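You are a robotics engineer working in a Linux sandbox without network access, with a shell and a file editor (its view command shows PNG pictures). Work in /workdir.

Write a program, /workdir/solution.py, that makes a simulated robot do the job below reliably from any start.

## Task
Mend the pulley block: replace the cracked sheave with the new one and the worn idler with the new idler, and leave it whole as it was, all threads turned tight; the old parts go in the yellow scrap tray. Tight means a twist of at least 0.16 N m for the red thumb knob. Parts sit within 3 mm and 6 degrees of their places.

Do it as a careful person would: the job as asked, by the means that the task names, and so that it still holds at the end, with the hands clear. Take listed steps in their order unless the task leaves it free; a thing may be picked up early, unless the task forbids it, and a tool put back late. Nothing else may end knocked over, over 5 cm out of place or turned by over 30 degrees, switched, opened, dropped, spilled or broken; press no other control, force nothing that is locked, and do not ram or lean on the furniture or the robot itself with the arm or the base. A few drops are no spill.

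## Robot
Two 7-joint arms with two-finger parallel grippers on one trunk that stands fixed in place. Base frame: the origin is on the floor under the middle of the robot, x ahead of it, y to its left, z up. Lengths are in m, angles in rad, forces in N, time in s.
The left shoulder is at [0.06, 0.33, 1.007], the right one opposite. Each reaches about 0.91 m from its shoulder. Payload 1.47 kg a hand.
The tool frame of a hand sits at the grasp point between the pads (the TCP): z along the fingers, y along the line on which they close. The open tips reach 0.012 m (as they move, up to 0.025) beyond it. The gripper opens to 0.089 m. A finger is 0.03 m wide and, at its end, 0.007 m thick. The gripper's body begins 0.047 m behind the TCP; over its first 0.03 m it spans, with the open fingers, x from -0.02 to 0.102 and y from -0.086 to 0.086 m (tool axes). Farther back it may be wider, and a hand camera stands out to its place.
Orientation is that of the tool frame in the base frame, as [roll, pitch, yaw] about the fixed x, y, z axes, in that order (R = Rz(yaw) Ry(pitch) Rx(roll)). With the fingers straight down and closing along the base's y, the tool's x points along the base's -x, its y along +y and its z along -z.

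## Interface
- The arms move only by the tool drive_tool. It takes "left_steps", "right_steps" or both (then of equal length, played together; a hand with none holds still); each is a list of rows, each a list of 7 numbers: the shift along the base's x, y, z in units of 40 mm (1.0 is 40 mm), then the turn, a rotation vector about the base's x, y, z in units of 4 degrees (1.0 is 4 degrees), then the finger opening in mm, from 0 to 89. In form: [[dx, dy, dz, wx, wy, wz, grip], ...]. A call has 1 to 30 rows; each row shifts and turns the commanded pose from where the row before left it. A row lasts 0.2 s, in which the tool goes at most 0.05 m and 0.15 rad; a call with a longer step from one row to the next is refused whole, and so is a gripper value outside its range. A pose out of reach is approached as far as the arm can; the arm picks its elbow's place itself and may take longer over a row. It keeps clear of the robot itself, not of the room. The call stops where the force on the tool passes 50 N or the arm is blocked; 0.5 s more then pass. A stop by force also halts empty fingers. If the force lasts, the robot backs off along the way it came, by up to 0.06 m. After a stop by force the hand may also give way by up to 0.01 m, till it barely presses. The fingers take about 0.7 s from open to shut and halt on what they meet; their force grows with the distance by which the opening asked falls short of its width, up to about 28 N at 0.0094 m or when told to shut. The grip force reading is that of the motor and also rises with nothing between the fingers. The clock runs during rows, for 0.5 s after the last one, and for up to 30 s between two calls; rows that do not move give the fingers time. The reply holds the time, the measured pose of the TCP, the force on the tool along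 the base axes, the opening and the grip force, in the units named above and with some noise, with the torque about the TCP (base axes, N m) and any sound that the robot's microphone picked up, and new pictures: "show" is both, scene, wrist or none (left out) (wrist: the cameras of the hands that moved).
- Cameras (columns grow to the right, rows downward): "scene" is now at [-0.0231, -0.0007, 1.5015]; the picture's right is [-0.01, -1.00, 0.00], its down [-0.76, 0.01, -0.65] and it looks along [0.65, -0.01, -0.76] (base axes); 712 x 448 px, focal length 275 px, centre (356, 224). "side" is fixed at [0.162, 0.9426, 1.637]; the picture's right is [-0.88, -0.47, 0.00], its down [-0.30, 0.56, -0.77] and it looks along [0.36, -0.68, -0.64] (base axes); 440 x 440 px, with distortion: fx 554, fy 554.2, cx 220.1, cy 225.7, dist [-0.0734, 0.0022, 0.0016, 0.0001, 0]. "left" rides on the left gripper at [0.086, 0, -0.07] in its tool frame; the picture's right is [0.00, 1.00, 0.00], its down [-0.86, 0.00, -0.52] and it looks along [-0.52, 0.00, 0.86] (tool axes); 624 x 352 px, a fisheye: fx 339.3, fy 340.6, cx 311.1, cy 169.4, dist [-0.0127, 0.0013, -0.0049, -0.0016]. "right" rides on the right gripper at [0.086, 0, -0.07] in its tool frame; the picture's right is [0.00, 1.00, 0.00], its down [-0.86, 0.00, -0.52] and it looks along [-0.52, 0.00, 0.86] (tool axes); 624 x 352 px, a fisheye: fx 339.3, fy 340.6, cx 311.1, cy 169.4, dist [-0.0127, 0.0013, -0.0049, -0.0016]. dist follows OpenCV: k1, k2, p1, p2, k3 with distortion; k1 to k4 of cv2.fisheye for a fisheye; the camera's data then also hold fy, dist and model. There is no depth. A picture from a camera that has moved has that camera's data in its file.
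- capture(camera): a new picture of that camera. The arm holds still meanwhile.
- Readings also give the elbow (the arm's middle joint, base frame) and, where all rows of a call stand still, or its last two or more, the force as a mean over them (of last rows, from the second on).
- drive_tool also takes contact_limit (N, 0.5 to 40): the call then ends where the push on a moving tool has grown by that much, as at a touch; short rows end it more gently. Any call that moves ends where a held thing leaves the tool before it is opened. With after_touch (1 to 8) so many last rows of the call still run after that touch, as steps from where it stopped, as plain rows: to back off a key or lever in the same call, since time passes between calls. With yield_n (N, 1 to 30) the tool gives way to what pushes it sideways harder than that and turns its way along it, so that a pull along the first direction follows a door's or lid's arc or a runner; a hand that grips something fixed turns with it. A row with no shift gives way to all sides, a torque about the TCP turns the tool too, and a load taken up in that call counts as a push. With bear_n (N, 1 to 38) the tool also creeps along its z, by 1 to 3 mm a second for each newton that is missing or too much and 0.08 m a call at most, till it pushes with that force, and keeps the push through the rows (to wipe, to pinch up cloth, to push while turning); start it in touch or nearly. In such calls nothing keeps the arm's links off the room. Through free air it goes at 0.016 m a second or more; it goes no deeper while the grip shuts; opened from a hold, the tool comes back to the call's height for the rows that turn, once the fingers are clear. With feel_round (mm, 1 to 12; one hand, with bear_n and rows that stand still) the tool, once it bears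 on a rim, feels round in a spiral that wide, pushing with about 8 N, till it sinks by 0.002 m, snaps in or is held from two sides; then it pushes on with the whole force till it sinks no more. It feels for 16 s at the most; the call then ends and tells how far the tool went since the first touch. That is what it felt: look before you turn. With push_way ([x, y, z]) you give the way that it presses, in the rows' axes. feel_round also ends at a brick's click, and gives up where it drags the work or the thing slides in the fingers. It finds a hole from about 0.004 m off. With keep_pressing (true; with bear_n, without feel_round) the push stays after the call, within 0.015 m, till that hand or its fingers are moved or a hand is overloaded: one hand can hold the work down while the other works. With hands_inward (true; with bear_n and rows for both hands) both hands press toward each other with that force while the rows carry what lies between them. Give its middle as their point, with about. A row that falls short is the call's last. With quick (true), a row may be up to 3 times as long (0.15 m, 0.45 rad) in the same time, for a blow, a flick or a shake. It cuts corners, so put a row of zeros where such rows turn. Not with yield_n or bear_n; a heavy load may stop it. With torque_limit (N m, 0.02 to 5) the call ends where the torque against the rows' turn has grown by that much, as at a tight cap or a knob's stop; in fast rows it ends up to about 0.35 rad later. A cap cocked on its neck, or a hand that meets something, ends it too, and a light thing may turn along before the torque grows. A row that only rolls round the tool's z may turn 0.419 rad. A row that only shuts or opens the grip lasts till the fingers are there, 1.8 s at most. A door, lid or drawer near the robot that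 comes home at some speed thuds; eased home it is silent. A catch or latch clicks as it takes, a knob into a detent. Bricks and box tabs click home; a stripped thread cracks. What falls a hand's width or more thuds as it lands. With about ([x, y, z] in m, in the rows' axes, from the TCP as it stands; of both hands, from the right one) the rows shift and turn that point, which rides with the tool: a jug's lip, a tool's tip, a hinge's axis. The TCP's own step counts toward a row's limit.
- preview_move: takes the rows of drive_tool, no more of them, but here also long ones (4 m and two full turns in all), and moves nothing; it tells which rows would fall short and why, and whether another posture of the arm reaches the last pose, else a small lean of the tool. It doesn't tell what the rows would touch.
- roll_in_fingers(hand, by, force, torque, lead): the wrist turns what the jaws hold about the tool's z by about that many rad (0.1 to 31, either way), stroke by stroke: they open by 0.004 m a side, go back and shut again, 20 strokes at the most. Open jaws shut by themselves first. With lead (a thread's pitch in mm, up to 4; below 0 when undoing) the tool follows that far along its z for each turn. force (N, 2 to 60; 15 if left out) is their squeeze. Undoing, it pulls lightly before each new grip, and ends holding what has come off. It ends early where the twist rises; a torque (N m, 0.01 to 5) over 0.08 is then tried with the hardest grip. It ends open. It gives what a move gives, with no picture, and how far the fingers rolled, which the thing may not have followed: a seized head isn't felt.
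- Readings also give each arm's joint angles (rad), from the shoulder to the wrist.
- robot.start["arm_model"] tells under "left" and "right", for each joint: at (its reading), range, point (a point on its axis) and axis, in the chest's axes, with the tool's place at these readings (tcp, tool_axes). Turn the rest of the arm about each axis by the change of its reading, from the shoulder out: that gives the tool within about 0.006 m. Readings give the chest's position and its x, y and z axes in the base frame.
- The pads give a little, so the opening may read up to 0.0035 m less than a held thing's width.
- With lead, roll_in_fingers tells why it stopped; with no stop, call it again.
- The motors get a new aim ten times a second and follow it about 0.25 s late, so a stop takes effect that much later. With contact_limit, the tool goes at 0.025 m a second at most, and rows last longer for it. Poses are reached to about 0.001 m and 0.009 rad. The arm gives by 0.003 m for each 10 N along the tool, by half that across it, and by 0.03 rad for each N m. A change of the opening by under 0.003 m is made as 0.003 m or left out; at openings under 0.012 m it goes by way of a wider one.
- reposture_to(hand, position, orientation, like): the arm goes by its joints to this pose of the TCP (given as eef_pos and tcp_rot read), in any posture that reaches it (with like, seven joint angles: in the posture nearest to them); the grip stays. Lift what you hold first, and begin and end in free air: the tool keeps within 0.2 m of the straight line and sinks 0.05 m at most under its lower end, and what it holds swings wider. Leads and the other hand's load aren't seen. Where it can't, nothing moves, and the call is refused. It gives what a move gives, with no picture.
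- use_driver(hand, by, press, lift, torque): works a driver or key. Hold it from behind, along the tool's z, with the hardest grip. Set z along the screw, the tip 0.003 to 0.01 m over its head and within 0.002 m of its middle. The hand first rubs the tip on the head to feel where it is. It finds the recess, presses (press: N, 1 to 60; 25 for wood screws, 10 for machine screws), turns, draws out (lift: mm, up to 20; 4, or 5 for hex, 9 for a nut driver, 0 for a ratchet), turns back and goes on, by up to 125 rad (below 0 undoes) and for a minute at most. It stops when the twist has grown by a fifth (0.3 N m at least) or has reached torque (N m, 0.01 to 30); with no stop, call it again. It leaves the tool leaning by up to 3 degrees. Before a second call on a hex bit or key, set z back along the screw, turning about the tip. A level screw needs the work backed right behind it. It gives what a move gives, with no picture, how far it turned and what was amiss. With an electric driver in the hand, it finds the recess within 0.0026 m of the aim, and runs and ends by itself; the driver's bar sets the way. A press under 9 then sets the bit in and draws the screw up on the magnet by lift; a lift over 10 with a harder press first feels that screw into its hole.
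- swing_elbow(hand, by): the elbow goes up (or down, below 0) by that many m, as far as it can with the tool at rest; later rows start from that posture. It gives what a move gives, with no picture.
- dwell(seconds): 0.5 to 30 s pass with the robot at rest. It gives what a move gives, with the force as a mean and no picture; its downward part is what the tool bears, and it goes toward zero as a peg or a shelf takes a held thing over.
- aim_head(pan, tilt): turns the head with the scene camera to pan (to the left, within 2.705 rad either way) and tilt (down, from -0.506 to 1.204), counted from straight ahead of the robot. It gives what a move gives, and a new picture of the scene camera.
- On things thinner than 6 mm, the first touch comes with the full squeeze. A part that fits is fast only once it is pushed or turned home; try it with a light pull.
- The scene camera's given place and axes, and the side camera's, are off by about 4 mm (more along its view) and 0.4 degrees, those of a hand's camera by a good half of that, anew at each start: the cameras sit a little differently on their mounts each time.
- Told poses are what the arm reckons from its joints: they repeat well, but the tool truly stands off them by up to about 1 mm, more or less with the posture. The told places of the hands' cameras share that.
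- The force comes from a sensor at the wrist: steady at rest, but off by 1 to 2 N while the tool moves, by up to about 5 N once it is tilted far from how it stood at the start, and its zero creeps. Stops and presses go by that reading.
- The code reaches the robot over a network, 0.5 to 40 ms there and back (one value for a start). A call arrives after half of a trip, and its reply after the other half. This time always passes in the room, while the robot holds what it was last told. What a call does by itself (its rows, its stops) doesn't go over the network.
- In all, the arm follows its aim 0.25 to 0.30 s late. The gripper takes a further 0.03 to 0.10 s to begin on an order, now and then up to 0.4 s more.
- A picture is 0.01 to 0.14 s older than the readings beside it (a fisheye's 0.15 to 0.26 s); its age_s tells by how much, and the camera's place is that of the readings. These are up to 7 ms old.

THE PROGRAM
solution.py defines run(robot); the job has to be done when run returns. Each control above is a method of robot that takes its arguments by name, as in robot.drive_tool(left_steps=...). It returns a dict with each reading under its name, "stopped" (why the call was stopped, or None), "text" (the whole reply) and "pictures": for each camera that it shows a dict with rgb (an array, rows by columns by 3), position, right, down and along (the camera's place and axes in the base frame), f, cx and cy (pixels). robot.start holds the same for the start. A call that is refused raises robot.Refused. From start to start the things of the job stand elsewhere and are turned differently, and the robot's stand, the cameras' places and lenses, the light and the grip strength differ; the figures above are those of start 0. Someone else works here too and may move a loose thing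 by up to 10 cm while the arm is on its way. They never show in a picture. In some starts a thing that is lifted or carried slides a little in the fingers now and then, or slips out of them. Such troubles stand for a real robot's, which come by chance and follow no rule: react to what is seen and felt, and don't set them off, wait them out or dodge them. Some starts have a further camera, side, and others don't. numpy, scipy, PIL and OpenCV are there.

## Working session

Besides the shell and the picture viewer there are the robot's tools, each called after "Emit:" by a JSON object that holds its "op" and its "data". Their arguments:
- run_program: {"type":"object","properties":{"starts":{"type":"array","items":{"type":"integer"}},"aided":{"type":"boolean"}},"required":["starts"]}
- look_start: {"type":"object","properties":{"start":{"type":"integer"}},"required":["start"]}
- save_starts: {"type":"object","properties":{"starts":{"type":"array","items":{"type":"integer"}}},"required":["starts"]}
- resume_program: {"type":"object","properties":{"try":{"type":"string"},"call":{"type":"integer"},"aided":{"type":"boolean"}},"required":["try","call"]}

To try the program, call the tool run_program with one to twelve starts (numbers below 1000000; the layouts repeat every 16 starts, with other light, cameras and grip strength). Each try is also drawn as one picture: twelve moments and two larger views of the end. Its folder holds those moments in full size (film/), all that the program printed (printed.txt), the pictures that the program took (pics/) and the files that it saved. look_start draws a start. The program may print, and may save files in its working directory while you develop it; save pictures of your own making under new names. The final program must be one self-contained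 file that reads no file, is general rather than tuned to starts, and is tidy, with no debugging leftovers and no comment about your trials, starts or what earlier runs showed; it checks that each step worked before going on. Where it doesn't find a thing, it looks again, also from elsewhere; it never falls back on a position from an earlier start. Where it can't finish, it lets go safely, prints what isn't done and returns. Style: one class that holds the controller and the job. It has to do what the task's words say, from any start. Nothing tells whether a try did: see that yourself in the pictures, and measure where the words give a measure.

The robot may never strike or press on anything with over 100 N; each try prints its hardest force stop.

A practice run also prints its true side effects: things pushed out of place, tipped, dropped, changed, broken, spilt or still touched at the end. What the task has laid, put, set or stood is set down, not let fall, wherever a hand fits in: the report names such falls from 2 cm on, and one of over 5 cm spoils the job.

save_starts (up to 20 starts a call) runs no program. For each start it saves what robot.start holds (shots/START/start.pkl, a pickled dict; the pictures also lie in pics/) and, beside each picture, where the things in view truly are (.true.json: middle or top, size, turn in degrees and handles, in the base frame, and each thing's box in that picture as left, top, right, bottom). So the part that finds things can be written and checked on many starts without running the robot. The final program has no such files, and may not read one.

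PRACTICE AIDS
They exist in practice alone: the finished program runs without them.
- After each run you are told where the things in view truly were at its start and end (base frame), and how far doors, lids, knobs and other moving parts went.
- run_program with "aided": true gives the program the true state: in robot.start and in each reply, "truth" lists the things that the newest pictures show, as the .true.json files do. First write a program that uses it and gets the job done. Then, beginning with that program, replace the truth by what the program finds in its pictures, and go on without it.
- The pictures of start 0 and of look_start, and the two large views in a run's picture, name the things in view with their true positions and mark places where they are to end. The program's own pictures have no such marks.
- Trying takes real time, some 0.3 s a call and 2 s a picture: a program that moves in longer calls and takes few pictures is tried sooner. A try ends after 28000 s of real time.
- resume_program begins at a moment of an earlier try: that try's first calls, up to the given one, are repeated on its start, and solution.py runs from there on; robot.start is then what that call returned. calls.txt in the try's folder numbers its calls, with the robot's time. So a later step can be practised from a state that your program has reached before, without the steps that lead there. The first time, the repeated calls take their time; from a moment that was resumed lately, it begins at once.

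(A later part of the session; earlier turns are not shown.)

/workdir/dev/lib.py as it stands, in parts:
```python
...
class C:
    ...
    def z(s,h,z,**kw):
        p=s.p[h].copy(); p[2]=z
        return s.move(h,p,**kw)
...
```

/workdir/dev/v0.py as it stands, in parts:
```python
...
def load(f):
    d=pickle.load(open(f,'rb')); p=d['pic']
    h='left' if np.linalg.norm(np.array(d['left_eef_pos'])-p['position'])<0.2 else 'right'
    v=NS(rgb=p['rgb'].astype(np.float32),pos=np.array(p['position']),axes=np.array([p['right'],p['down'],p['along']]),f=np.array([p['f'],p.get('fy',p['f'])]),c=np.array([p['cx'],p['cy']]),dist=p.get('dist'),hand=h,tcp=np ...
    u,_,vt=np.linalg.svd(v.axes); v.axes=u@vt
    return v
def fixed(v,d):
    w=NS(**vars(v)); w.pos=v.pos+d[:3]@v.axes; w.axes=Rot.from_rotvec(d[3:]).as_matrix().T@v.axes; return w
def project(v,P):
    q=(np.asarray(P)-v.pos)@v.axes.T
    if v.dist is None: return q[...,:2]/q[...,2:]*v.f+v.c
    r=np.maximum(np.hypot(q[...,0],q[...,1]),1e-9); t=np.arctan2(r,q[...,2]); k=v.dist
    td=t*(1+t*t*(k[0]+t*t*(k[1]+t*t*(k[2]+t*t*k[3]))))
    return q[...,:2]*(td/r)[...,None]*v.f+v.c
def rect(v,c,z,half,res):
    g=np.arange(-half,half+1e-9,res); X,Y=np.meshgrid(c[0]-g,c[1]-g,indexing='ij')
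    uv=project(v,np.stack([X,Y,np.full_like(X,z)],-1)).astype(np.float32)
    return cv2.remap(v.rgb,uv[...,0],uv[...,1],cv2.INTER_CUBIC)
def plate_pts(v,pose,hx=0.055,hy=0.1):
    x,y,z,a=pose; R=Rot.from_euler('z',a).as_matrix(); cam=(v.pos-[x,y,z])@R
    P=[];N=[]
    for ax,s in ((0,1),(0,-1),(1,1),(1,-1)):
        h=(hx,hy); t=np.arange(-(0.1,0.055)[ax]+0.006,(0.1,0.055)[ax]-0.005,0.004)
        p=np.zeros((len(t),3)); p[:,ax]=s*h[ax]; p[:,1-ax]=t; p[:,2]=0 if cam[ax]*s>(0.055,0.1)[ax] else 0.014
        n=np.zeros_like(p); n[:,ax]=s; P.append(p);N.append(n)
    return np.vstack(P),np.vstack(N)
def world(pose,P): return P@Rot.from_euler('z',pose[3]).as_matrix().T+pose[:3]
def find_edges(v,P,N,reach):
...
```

```bash
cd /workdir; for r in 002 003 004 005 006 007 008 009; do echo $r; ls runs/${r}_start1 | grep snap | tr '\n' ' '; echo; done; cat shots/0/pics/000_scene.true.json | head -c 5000
```

```text
002
snap_000_a.pkl snap_001_b.pkl snap_002_c.pkl snap_003_d.pkl snap_004_e.pkl snap_005_g46.pkl snap_006_g20.pkl snap_007_g0.pkl snap_008_card.pkl 
003
snap_000_knobheld.pkl snap_001_roll.pkl snap_002_roll.pkl snap_003_roll.pkl snap_004_roll.pkl snap_005_roll.pkl snap_006_roll.pkl snap_007_lift.pkl snap_008_parked.pkl snap_009_knobheld.pkl snap_010_roll.pkl snap_011_lift.pkl snap_012_parked.pkl snap_013_bar.pkl 
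004
snap_000_knob.pkl snap_001_lift.pkl snap_002_parked.pkl snap_003_knob.pkl snap_004_lift.pkl snap_005_parked.pkl snap_006_bar.pkl snap_007_barheld.pkl snap_008_barlift.pkl snap_009_barparked.pkl snap_010_open.pkl 
005
snap_000_spacerheld.pkl snap_001_spacerparked.pkl snap_002_spacerheld.pkl snap_003_spacerparked.pkl snap_004_leanview.pkl snap_005_wheelheld.pkl snap_006_tray.pkl snap_007_leanview.pkl snap_008_wheelheld.pkl snap_009_tray.pkl snap_010_bare.pkl snap_011_newheld.pkl snap_012_felt.pkl 
006
snap_000_idlerheld.pkl snap_001_wheels.pkl snap_002_spacer.pkl snap_003_spacer.pkl snap_004_barover.pkl snap_005_bar.pkl snap_006_knobover.pkl snap_007_knobon.pkl 
007

008
snap_000_k.pkl snap_001_k.pkl snap_002_k.pkl snap_003_k.pkl snap_004_k.pkl snap_005_k.pkl snap_006_k.pkl snap_007_k.pkl snap_008_k.pkl 
009
snap_000_k.pkl snap_001_k.pkl snap_002_k.pkl snap_003_k.pkl snap_004_k.pkl snap_005_k.pkl snap_006_k.pkl snap_007_k.pkl snap_008_k.pkl snap_009_k.pkl 
{"time_s": 0.0, "things": [{"name": "new sheave", "centre": [0.63, 0.38, 0.781], "size": [0.058, 0.058, 0.018], "yaw": -170.0, "tilt": 0, "foot_top_z": [0.772, 0.79], "box": [239, 208, 257, 223]}, {"name": "new idler", "centre": [0.683, 0.277, 0.781], "size": [0.046, 0.046, 0.018], "yaw": 21.0, "tilt": 0, "foot_top_z": [0.772, 0.79], "box": [273, 199, 286, 211]}, {"name": "cable keeper", "centre": [0.62, 0.07, 0.806], "size": [0.022, 0.022, 0.04], "yaw": -90.0, "tilt": 0, "foot_top_z": [0.786, 0.826], "box": [331, 211, 338, 218]}, {"name": "cover bar", "centre": [0.62, 0.07, 0.83], "size": [0.164, 0.034, 0.008], "yaw": -90.0, "tilt": 0, "foot_top_z": [0.826, 0.834], "box": [309, 203, 358, 212]}, {"name": "red thumb knob", "centre": [0.62, 0.117, 0.845], "size": [0.034, 0.033, 0.021], "yaw": -90.0, "tilt": 0, "foot_top_z":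 [0.835, 0.856], "box": [314, 199, 325, 208]}, {"name": "red thumb knob", "centre": [0.62, 0.023, 0.845], "size": [0.034, 0.033, 0.021], "yaw": -90.0, "tilt": 0, "foot_top_z": [0.835, 0.856], "box": [342, 199, 353, 208]}, {"name": "cracked sheave", "centre": [0.62, 0.117, 0.806], "size": [0.058, 0.058, 0.018], "yaw": -90.0, "tilt": 0, "foot_top_z": [0.797, 0.815], "box": [312, 212, 329, 220]}, {"name": "worn idler", "centre": [0.62, 0.023, 0.806], "size": [0.046, 0.046, 0.018], "yaw": -90.0, "tilt": 0, "foot_top_z": [0.797, 0.815], "box": [341, 211, 355, 218]}, {"name": "scrap", "top": [0.61, -0.19, 0.776], "size": [0.144, 0.144], "yaw": -90.0}, {"name": "yellow scrap tray", "centre": [0.61, -0.19, 0.784], "size": [0.15, 0.15, 0.025], "yaw": -90.0, "tilt": 0, "foot_top_z": [0.772, 0.797], "box": [386, 200, 434, 236]}, {"name": "pulley bracket", "centre": [0.62, 0.07, 0.809], "size": [0.2, 0.11, 0.074], "yaw": -90.0, "tilt": 0, "foot_top_z": [0.772, 0.846], "box": [305, 205, 364, 230]}, {"name": "pulley board", "centre": [0.65, 0.07, 0.766], "size": [0.7, 0.28, 0.012], "yaw": -90.0, "tilt": 0, "foot_top_z": [0.76, 0.772], "box": [228, 186, 439, 246]}]}
```

View /workdir/start0/pics/000_scene.png

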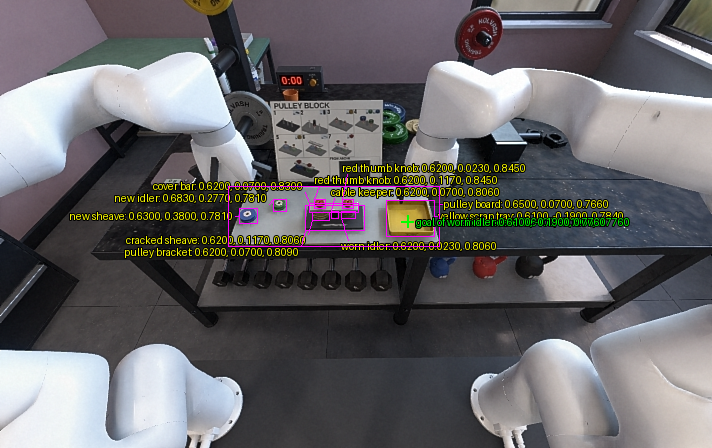

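```bash
cd /workdir; cat > dev/snapmont.py <<'E'
import sys,cv2,pickle,numpy as np
out,cols,sc=sys.argv[1],int(sys.argv[2]),float(sys.argv[3])
ims=[]
for f in sys.argv[4:]:
    d=pickle.load(open(f,'rb')); im=np.ascontiguousarray(d['pic']['rgb'][...,::-1]); im=cv2.resize(im,None,fx=sc,fy=sc,interpolation=cv2.INTER_CUBIC if sc>1 else cv2.INTER_AREA)
    cv2.putText(im,'/'.join(f.split('/')[-2:]),(4,14),0,0.45,(0,255,255),1); ims.append(im)
H=max(i.shape[0] for i in ims);W=max(i.shape[1] for i in ims)
ims=[cv2.copyMakeBorder(i,0,H-i.shape[0],0,W-i.shape[1],0) for i in ims]
while len(ims)%cols: ims.append(np.zeros_like(ims[0]))
cv2.imwrite(out,np.vstack([np.hstack(ims[r:r+cols]) for r in range(0,len(ims),cols)]))
E
python dev/snapmont.py pics/m.png 3 1 runs/004_start1/snap_00{0,1,2,6,7,8,9}*.pkl runs/004_start1/snap_010*.pkl runs/005_start1/snap_00{0,1,5,6}*.pkl
python dev/snapmont.py pics/m2.png 3 1 runs/005_start1/snap_01*.pkl runs/006_start1/snap*.pkl runs/009_start1/snap_000*
```

```text
(no output)
```

View /workdir/pics/m.png

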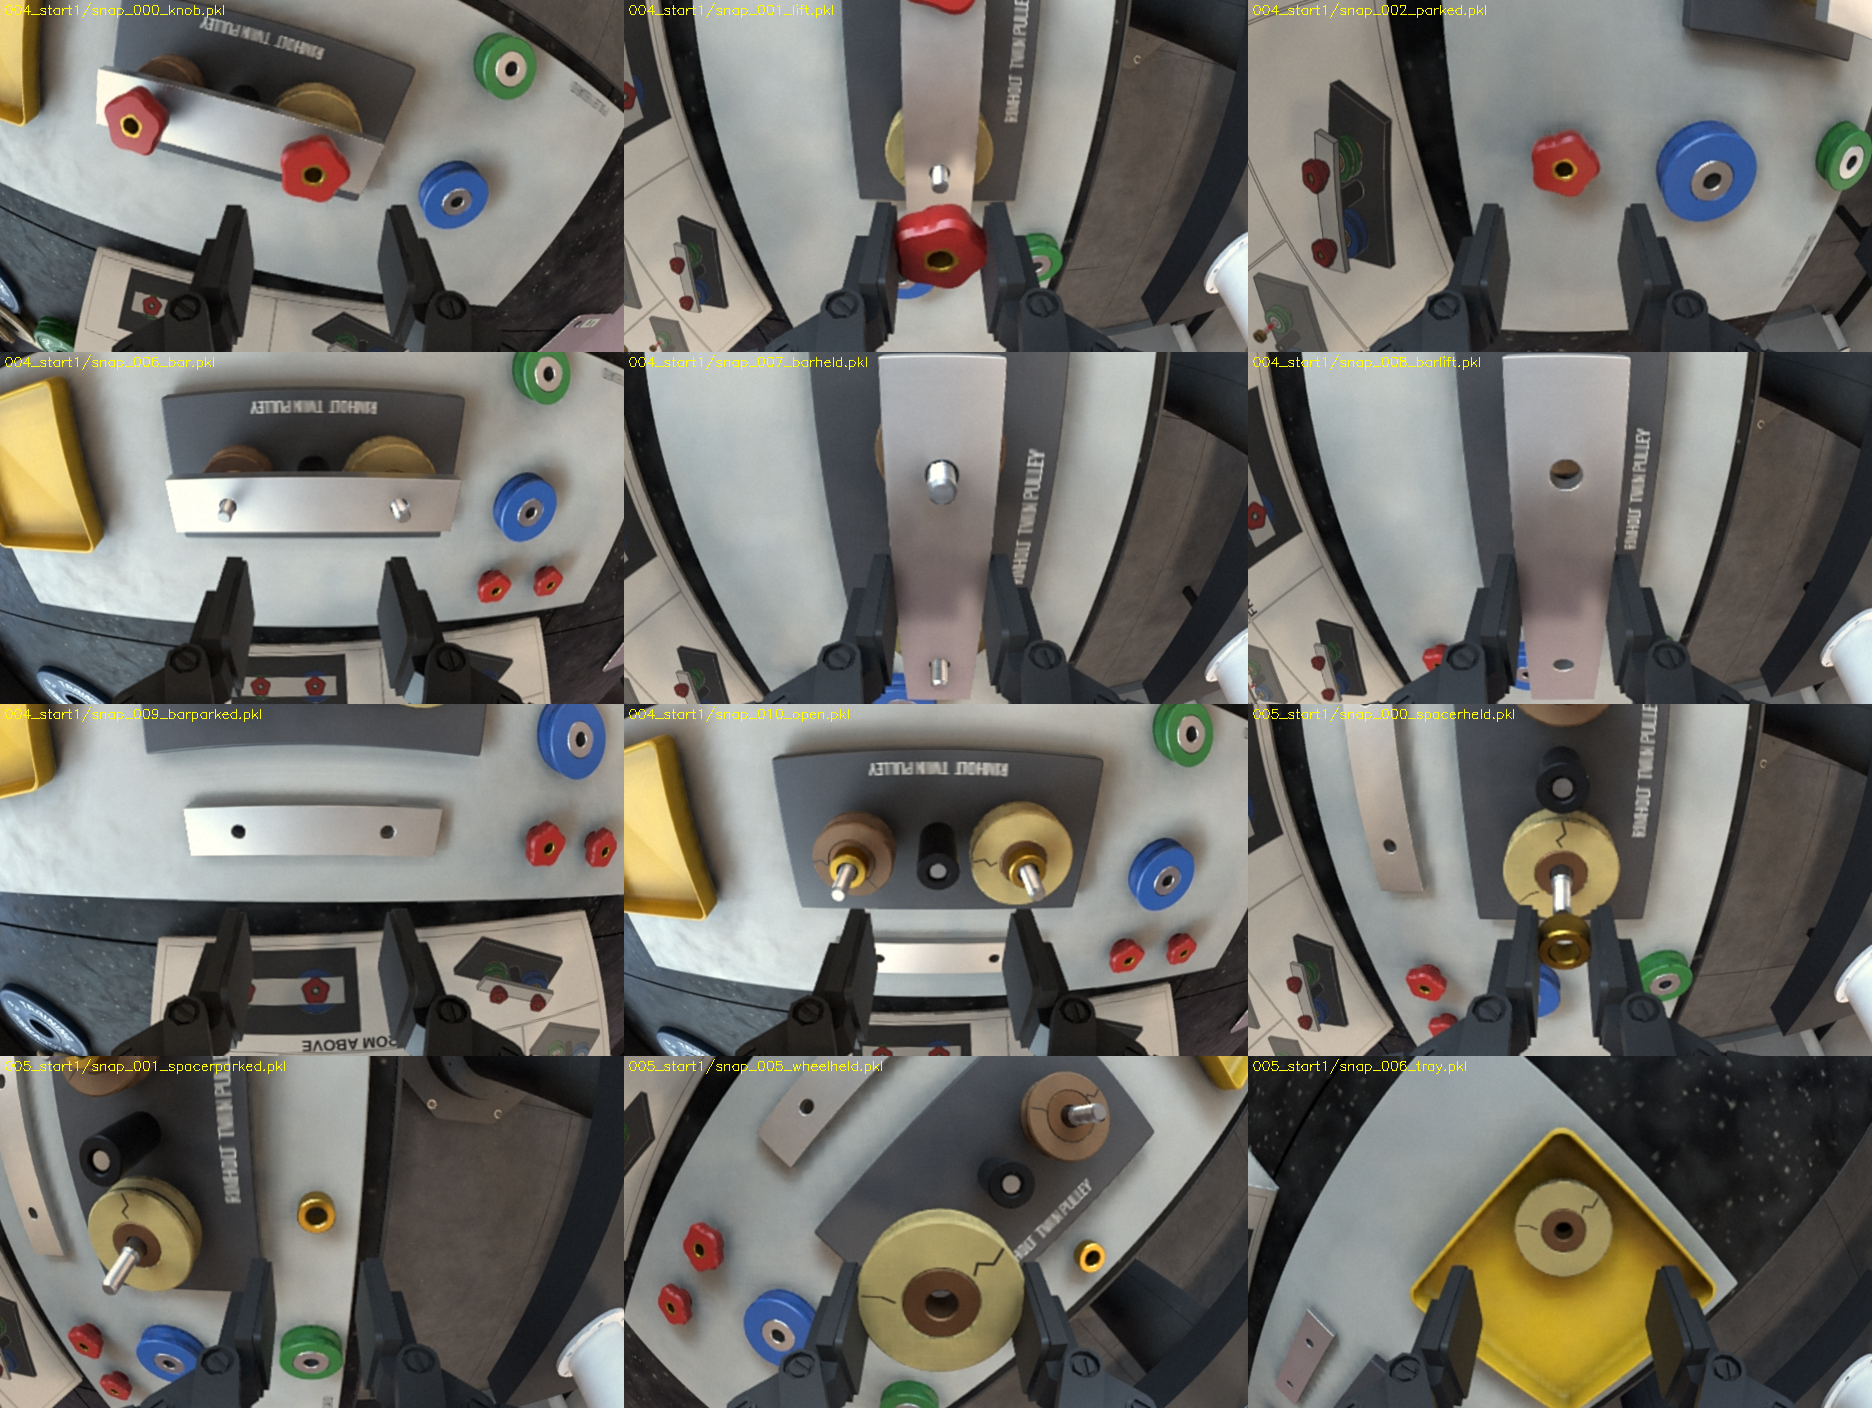

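View /workdir/pics/m2.png

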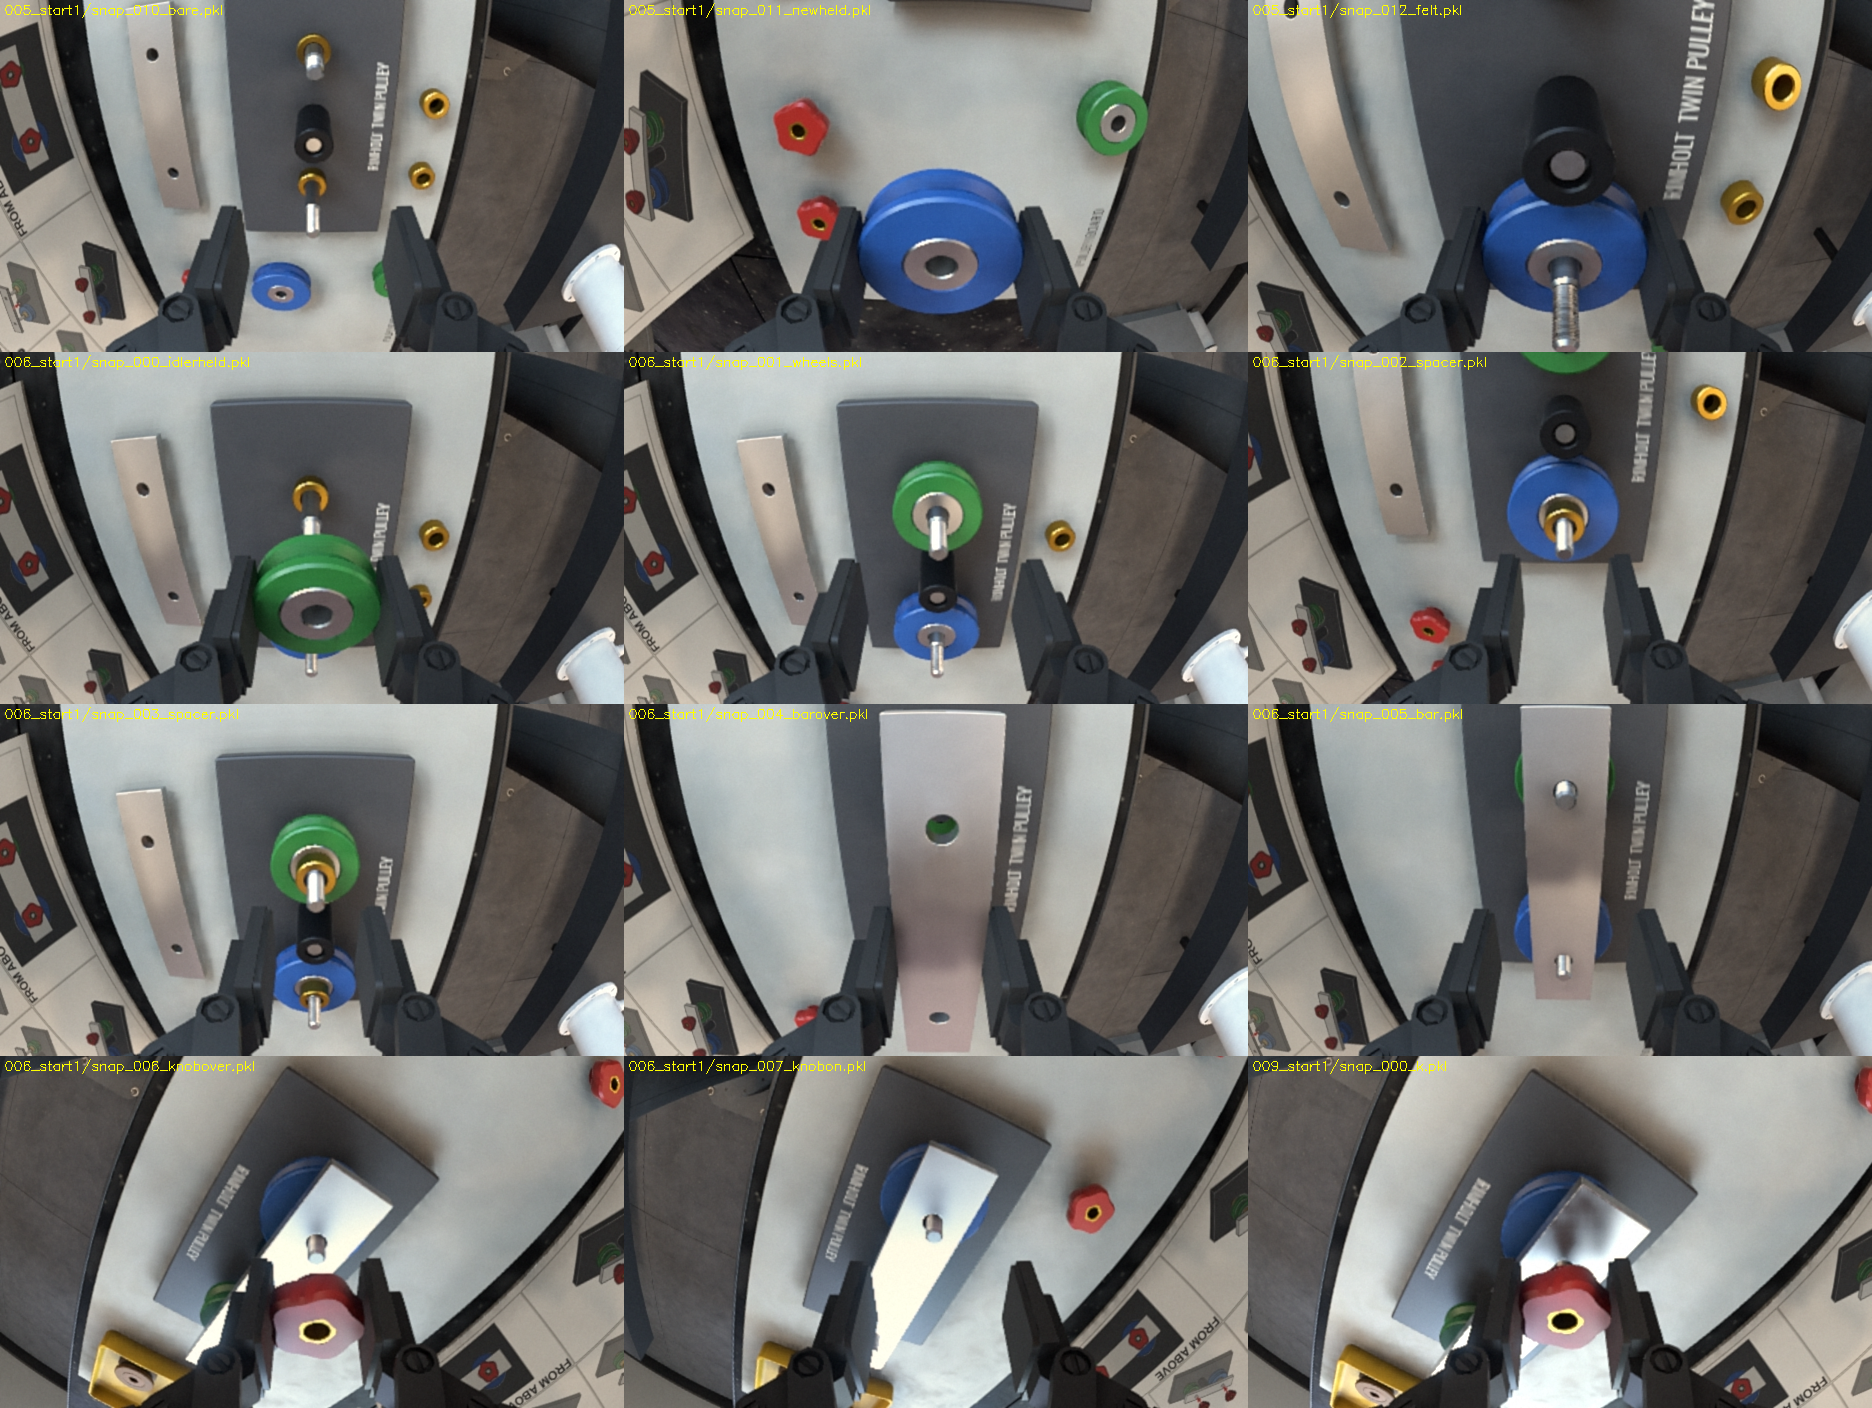

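```bash
cd /workdir
cat > dev/t4.py <<'E'
from v0 import *
np.set_printoptions(precision=2,suppress=True,linewidth=200)
def fixed2(v,d):
    w=fixed(v,d[:6]); w.f=v.f*(1+d[6]); w.c=v.c+d[7:9]*1000; 
    w.dist=np.array(v.dist)+[d[9],0,0,0]; return w
def calib(views,pose,sig,zsig=1e-4):
    x=np.r_[pose,np.zeros(10)]
    for reach in (14,7,3,2,2):
        obs=[]
        for v in views:
            w=fixed2(v,x[4:]); P,N=plate_pts(w,x[:4]); R=Rot.from_euler('z',x[3]).as_matrix()
            m,n,ok,lo,hi=find_edges(w,world(x[:4],P),N@R.T,reach)
            obs.append((v,P[ok],N[ok],m[ok],n[ok]))
        def res(x,raw=False):
            r=[np.sum((project(fixed2(v,x[4:]),world(x[:4],P))-m)*n,1) for v,P,N,m,n in obs]
            r=np.concatenate(r); s=reach/6
            if raw: return r
            r=np.sign(r)*s*np.sqrt(np.log1p((r/s)**2))
            return np.r_[r,x[4:]/sig,(x[2]-pose[2])/zsig]
        o=least_squares(res,x,x_scale=0.001); x=o.x
    return x,np.median(np.abs(res(x,True)))
B={3:(.67,-.08),6:(.67,.12),15:(.52,-.03),13:(.57,-.03)}
for s,b in B.items():
    for h in ('left','right'):
        vs=[load(f) for f in sorted(glob.glob(f'runs/010_start{s}/*{h}_cal.pkl'))]
        for v in vs: v.pos=v.tcp+v.R@[0.086,0,-0.07]
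        for name,sig in (('6dof',[.005]*3+[.01]*3+[1e-7]*4),('+f',[.005]*3+[.01]*3+[.1]+[1e-7]*3),('+f+c',[.005]*3+[.01]*3+[.1]+[.02]*2+[1e-7]),('+fck',[.005]*3+[.01]*3+[.1]+[.02]*2+[.1])):
            x,sd=calib(vs,np.r_[b,0.772,0],np.array(sig))
            print(s,h,name,'err',(x[:2]-b)*1e3,'yaw%.2f'%np.degrees(x[3]),'cam',x[4:7]*1e3,np.degrees(x[7:10]),'f%%%.2f'%(x[10]*100),x[11:13]*1e3,'k%.3f'%x[13],'med%.3f'%sd)
for s in range(16):
    d=pickle.load(open(f'shots/{s}/start.pkl','rb')); o=[]
    for h in ('left','right'):
        p=d['pictures'][h]; R=Rot.from_euler('xyz',d[h+'_tcp_rot']).as_matrix()
        o+=[(np.array(p['position'])-d[h+'_eef_pos'])@R*1e3,np.array(p['along'])@R,p['f']]
    print(s,*o)
print(p.keys()); print(d.keys())
E
cd dev && cd .. && python dev/t4.py
```

```text
3 left 6dof err [-0.18 -0.31] yaw-0.01 cam [-1.16  2.17  0.45] [-0.03 -0.02 -0.01] f%0.00 [0. 0.] k-0.000 med0.201
3 left +f err [-0.19 -0.26] yaw-0.03 cam [-1.18  1.47 -3.37] [-0.21 -0.02 -0.  ] f%1.48 [ 0. -0.] k-0.000 med0.188
3 left +f+c err [-0.2  -0.28] yaw-0.04 cam [-1.14  1.23 -3.53] [-0.09 -0.01 -0.  ] f%1.55 [ 0.1  -1.03] k-0.000 med0.187
3 left +fck err [-0.19 -0.3 ] yaw-0.01 cam [-1.16  0.81 -2.97] [-0.1  -0.04 -0.01] f%1.53 [-0.13 -1.58] k-0.009 med0.169
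3 right 6dof err [-0.22  0.21] yaw-0.12 cam [ 1.13 -0.54 -3.64] [-0.1   0.21  0.09] f%0.00 [-0. -0.] k-0.000 med0.160
3 right +f err [-0.22  0.21] yaw-0.12 cam [ 1.13 -0.59 -3.94] [-0.12  0.21  0.09] f%0.12 [-0. -0.] k-0.000 med0.158
3 right +f+c err [-0.22  0.21] yaw-0.04 cam [ 0.94 -0.64 -3.95] [-0.09  0.07  0.01] f%0.12 [-1.17 -0.19] k-0.000 med0.157
3 right +fck err [-0.22  0.2 ] yaw-0.04 cam [ 0.98 -1.8  -6.09] [-0.23  0.08  0.01] f%1.21 [-1.04 -1.01] k-0.015 med0.156
6 left 6dof err [-0.18  0.33] yaw0.04 cam [ 1.39 -0.19 -3.74] [-0.31 -0.43 -0.32] f%0.00 [ 0. -0.] k0.000 med0.273
6 left +f err [-0.18  0.31] yaw0.04 cam [ 1.35 -0.3  -4.23] [-0.33 -0.42 -0.32] f%0.21 [ 0. -0.] k0.000 med0.268
6 left +f+c err [-0.18  0.34] yaw-0.19 cam [ 2.01 -1.44 -4.54] [-0.   -0.05 -0.11] f%0.26 [ 3.28 -3.47] k0.000 med0.249
6 left +fck err [-0.18  0.34] yaw-0.19 cam [ 2.   -1.33 -4.43] [-0.   -0.05 -0.11] f%0.20 [ 3.26 -3.32] k0.001 med0.248
6 right 6dof err [-0.26  1.12] yaw0.16 cam [-0.15 -0.52 -0.31] [ 0.13 -0.3  -0.14] f%-0.00 [0. 0.] k0.000 med0.201
6 right +f err [-0.26  1.13] yaw0.15 cam [-0.16 -0.5   0.12] [ 0.14 -0.3  -0.14] f%-0.16 [0. 0.] k0.000 med0.194
6 right +f+c err [-0.03  0.82] yaw-0.07 cam [ 0.72 -0.46 -0.11] [0.16 0.12 0.09] f%-0.11 [ 3.86 -0.07] k0.000 med0.177
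6 right +fck err [-0.1   0.91] yaw0.01 cam [ 0.22  0.46 -0.55] [0.06 0.03 0.06] f%-0.27 [2.67 1.68] k0.012 med0.187
15 left 6dof err [-0.13 -0.06] yaw-0.15 cam [  1.81   0.73 -11.02] [-0.27 -0.11 -0.11] f%-0.00 [ 0. -0.] k-0.000 med0.207
15 left +f err [-0.13 -0.1 ] yaw-0.14 cam [ 1.98  1.89 -6.34] [-0.02 -0.15 -0.14] f%-1.83 [0. 0.] k-0.000 med0.204
15 left +f+c err [-0.13 -0.12] yaw-0.26 cam [ 2.44  2.06 -6.4 ] [-0.13  0.04 -0.03] f%-1.80 [1.87 0.83] k-0.000 med0.207
15 left +fck err [-0.13 -0.11] yaw-0.24 cam [ 2.25  0.67 -8.58] [-0.21  0.08 -0.01] f%-0.66 [ 1.82 -0.56] k-0.019 med0.183
15 right 6dof err [-0.52  0.68] yaw-0.13 cam [ 0.11 -1.23  1.26] [-0.05  0.28  0.17] f%-0.00 [-0. -0.] k-0.000 med0.215
15 right +f err [-0.53  0.64] yaw-0.13 cam [ 0.13 -0.57  4.08] [0.11 0.28 0.17] f%-1.15 [-0.  0.] k-0.000 med0.181
15 right +f+c err [-0.53  0.64] yaw0.03 cam [-0.33 -0.46  4.06] [ 0.04 -0.01  0.01] f%-1.14 [-2.49  0.53] k-0.000 med0.179
15 right +fck err [-0.54  0.64] yaw-0.00 cam [-0.22 -2.79  0.11] [-0.2   0.03  0.02] f%0.91 [-2.07 -1.4 ] k-0.029 med0.180
13 left 6dof err [-1.    0.84] yaw-0.29 cam [ 0.44 -0.54 -3.83] [-0.4   0.24  0.14] f%0.00 [-0. -0.] k-0.000 med0.237
13 left +f err [-1.    0.82] yaw-0.28 cam [ 0.5  -0.6  -4.86] [-0.41  0.23  0.13] f%0.41 [-0. -0.] k-0.000 med0.240
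13 left +f+c err [-1.    0.83] yaw-0.15 cam [ 0.09 -1.07 -4.71] [-0.26 -0.    0.  ] f%0.35 [-2.02 -1.47] k-0.000 med0.239
13 left +fck err [-1.    0.82] yaw-0.13 cam [ 0.02 -2.4  -7.08] [-0.39 -0.01 -0.01] f%1.63 [-2.19 -2.56] k-0.021 med0.191
13 right 6dof err [0.46 0.14] yaw-0.05 cam [ 0.52 -0.06  0.25] [-0.62  0.23  0.15] f%-0.00 [-0. -0.] k-0.000 med0.216
13 right +f err [0.46 0.15] yaw-0.05 cam [0.53 0.13 1.41] [-0.58  0.22  0.15] f%-0.47 [-0. -0.] k-0.000 med0.213
13 right +f+c err [0.46 0.16] yaw0.05 cam [ 0.25 -0.86  0.91] [-0.23  0.05  0.05] f%-0.29 [-1.49 -3.32] k-0.000 med0.209
13 right +fck err [0.46 0.15] yaw-0.01 cam [ 0.41 -3.1  -3.18] [-0.34  0.11  0.09] f%1.88 [-0.93 -5.85] k-0.031 med0.166
0 [ 86.    -0.79 -69.6 ] [-0.52 -0.    0.86] 339.3 [ 84.86   0.32 -70.07] [-0.52 -0.    0.86] 339.3
1 [ 86.4   -0.41 -69.9 ] [-0.52 -0.    0.86] 339.3 [ 84.96  -0.45 -70.47] [-0.52 -0.    0.86] 339.3
2 [ 84.87   0.16 -69.61] [-0.51  0.    0.86] 339.3 [ 85.86   0.53 -70.27] [-0.51  0.    0.86] 339.3
3 [ 86.7   -0.71 -69.7 ] [-0.52  0.    0.86] 339.3 [ 84.2    0.21 -70.4 ] [-0.52 -0.    0.86] 339.3
4 [ 84.7    0.54 -69.6 ] [-0.52  0.    0.86] 339.3 [ 86.4    0.37 -69.9 ] [-0.52  0.    0.86] 339.3
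5 [ 86.7    0.29 -69.9 ] [-0.52 -0.    0.86] 339.3 [ 85.2   -0.22 -70.2 ] [-0.52 -0.    0.86] 339.3
6 [ 85.96   0.61 -69.87] [-0.52 -0.    0.86] 339.3 [ 85.74  -1.01 -70.03] [-0.52 -0.    0.86] 339.3
7 [ 86.4    0.38 -69.8 ] [-0.52 -0.    0.86] 339.3 [ 85.7   -0.69 -70.2 ] [-0.52 -0.    0.86] 339.3
8 [ 86.1    1.06 -69.8 ] [-0.52  0.    0.86] 339.3 [ 85.8   -0.91 -70.  ] [-0.52 -0.    0.86] 339.3
9 [ 84.6   -0.39 -69.6 ] [-0.52 -0.    0.86] 339.3 [ 85.9    0.82 -70.2 ] [-0.52  0.    0.86] 339.3
10 [ 84.66  -0.88 -69.97] [-0.52  0.    0.86] 339.3 [ 85.9    1.05 -70.3 ] [-0.52 -0.    0.86] 339.3
11 [ 85.79   0.75 -69.96] [-0.52  0.    0.86] 339.3 [ 86.2  -0.8 -70.1] [-0.52 -0.    0.85] 339.3
12 [ 84.76  -0.96 -69.97] [-0.52 -0.    0.86] 339.3 [ 85.9    0.89 -70.1 ] [-0.52 -0.    0.86] 339.3
13 [ 86.44   0.77 -69.63] [-0.52 -0.    0.86] 339.3 [ 85.6   -0.88 -70.2 ] [-0.52  0.    0.86] 339.3
14 [ 86.26  -0.13 -70.07] [-0.52 -0.    0.86] 339.3 [ 85.2   -0.51 -70.  ] [-0.52  0.    0.86] 339.3
15 [ 84.56   0.79 -69.57] [-0.52 -0.    0.86] 339.3 [ 86.54   0.05 -70.43] [-0.52  0.    0.86] 339.3
dict_keys(['position', 'right', 'down', 'along', 'f', 'cx', 'cy', 'fy', 'dist', 'model', 'age_s', 'rgb'])
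dict_keys(['stopped', 'text', 'time', 'left_eef_pos', 'left_tcp_rot', 'left_force', 'left_ft_torque', 'left_grip_width', 'left_grasp_force', 'left_joint angles', 'left_elbow', 'right_eef_pos', 'right_tcp_rot', 'right_force', 'right_ft_torque', 'right_grip_width', 'right_grasp_force', 'right_joint angles', 'right_elbow', 'chest position', 'chest axes', 'head pan, tilt', 'pictures', 'arm_model'])
```

```bash
cd /workdir
cat > dev/t5.py <<'E'
# close-ups of the parts, rectified on their top faces, with start-1 calibration
from v0 import *
exec(open('dev/t4.py').read().split('B={')[0].split('\n',1)[1])
fs=['runs/004_start1/snap_000_knob.pkl','runs/004_start1/snap_003_knob.pkl','runs/004_start1/snap_001_lift.pkl','runs/004_start1/snap_006_bar.pkl','runs/004_start1/snap_010_open.pkl','runs/005_start1/snap_000_spacerheld.pkl','runs/005_start1/snap_001_spacerparked.pkl','runs/005_start1/snap_010_bare.pkl','runs/005_start1/snap_004_leanview.pkl']+sorted(glob.glob('runs/002_start1/snap_00[0-4]*'))
vs=[load(f) for f in fs]
for v in vs: print(v.name,v.hand,v.tcp); v.pos=v.tcp+v.R@[0.086,0,-0.07]
vs=[v for v in vs if v.hand=='left']
x,sd=calib(vs,np.r_[0.52,0.07,0.772,0],np.array([.005]*3+[.01]*3+[.02]+[.004]*2+[.02]))
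print(x[:4],x[4:7]*1e3,np.degrees(x[7:10]),x[10:],sd); np.save('dev/cal1.npy',x[4:])
def crop(f,name,k,half,dz=0):
    v=load(f); v.pos=v.tcp+v.R@[0.086,0,-0.07]; v=fixed2(v,x[4:])
    ts=[t for t in v.truth if t['name']==name]; ts.sort(key=lambda t:np.hypot(*(np.array(t['centre'][:2])-v.tcp[:2]))); t=ts[k]
    print(f,t['centre'],t['foot_top_z'],t['size'])
    res=half/200; im=np.clip(rect(v,t['centre'],t['foot_top_z'][1]+dz,half,res),0,255).astype(np.uint8)[...,::-1].copy()
    for r in np.arange(0.005,half,0.005):
        for a in range(0,360,30): cv2.circle(im,(int(200+r/res*np.cos(np.radians(a))),int(200+r/res*np.sin(np.radians(a)))),1,(255,255,0),-1)
    cv2.putText(im,name,(4,14),0,0.5,(0,255,255),1); return im
print(sorted({t['name'] for t in load('runs/005_start1/snap_001_spacerparked.pkl').truth}))
sp=[n for n in {t['name'] for t in load('runs/005_start1/snap_001_spacerparked.pkl').truth} if 'spacer' in n][0]
ims=[crop('runs/004_start1/snap_002_parked.pkl','red thumb knob',0,0.025),crop('runs/004_start1/snap_001_lift.pkl','red thumb knob',0,0.025),crop('runs/009_start1/snap_000_k.pkl','red thumb knob',0,0.025),crop('runs/004_start1/snap_000_knob.pkl','red thumb knob',0,0.025),
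crop('runs/005_start1/snap_000_spacerheld.pkl',sp,0,0.02),crop('runs/005_start1/snap_001_spacerparked.pkl',sp,0,0.02),crop('runs/005_start1/snap_011_newheld.pkl','new sheave',0,0.04),crop('runs/006_start1/snap_000_idlerheld.pkl','new idler',0,0.04),
crop('runs/004_start1/snap_002_parked.pkl','new sheave',0,0.04),crop('runs/004_start1/snap_008_barlift.pkl','cover bar',0,0.09),crop('runs/004_start1/snap_009_barparked.pkl','cover bar',0,0.09),crop('runs/005_start1/snap_006_tray.pkl','yellow scrap tray',0,0.09)]
cv2.imwrite('pics/m.png',np.vstack([np.hstack(ims[i:i+4]) for i in range(0,12,4)]))
E
python dev/t5.py
```

```text
runs/004_start1/snap_000_knob.pkl left [0.52 0.12 0.92]
runs/004_start1/snap_003_knob.pkl left [0.52 0.02 0.92]
runs/004_start1/snap_001_lift.pkl left [0.52 0.12 0.9 ]
runs/004_start1/snap_006_bar.pkl left [0.52 0.07 0.92]
runs/004_start1/snap_010_open.pkl left [0.52 0.07 0.9 ]
runs/005_start1/snap_000_spacerheld.pkl left [0.52 0.12 0.88]
runs/005_start1/snap_001_spacerparked.pkl left [0.43 0.12 0.86]
runs/005_start1/snap_010_bare.pkl left [0.52 0.07 0.92]
runs/005_start1/snap_004_leanview.pkl left [0.51 0.12 0.89]
runs/002_start1/snap_000_a.pkl left [0.52 0.07 0.95]
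runs/002_start1/snap_001_b.pkl left [0.52 0.12 0.89]
runs/002_start1/snap_002_c.pkl left [0.52 0.12 0.89]
runs/002_start1/snap_003_d.pkl left [0.52 0.02 0.89]
runs/002_start1/snap_004_e.pkl left [0.55 0.25 0.84]
[0.52 0.07 0.77 0.  ] [-2.03 -3.08 -8.61] [-0.6   0.23 -0.29] [ 0.01 -0.   -0.   -0.02] 0.6117483804601772
['brass spacer', 'cable keeper', 'cover bar', 'cracked sheave', 'new idler', 'new sheave', 'pulley block leaflet', 'pulley board', 'pulley bracket', 'red thumb knob', 'scrap', 'worn idler', 'yellow scrap tray']
runs/004_start1/snap_002_parked.pkl [0.631, 0.239, 0.782] [0.772, 0.793] [0.034, 0.033, 0.021]
runs/004_start1/snap_001_lift.pkl [0.52, 0.116, 0.881] [0.871, 0.892] [0.034, 0.033, 0.021]
runs/009_start1/snap_000_k.pkl [0.52, 0.117, 0.853] [0.842, 0.863] [0.034, 0.033, 0.021]
runs/004_start1/snap_000_knob.pkl [0.52, 0.117, 0.845] [0.835, 0.856] [0.034, 0.033, 0.021]
runs/005_start1/snap_000_spacerheld.pkl [0.52, 0.117, 0.864] [0.858, 0.869] [0.02, 0.02, 0.011]
runs/005_start1/snap_001_spacerparked.pkl [0.435, 0.119, 0.777] [0.772, 0.783] [0.02, 0.02, 0.011]
runs/005_start1/snap_011_newheld.pkl [0.549, 0.248, 0.877] [0.868, 0.886] [0.058, 0.058, 0.018]
runs/006_start1/snap_000_idlerheld.pkl [0.52, 0.023, 0.873] [0.864, 0.882] [0.046, 0.046, 0.018]
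runs/004_start1/snap_002_parked.pkl [0.549, 0.248, 0.781] [0.772, 0.79] [0.058, 0.058, 0.018]
runs/004_start1/snap_008_barlift.pkl [0.52, 0.07, 0.864] [0.859, 0.868] [0.164, 0.034, 0.008]
runs/004_start1/snap_009_barparked.pkl [0.63, 0.07, 0.776] [0.772, 0.78] [0.164, 0.034, 0.008]
runs/005_start1/snap_006_tray.pkl [0.51, -0.19, 0.784] [0.772, 0.797] [0.15, 0.15, 0.025]
```

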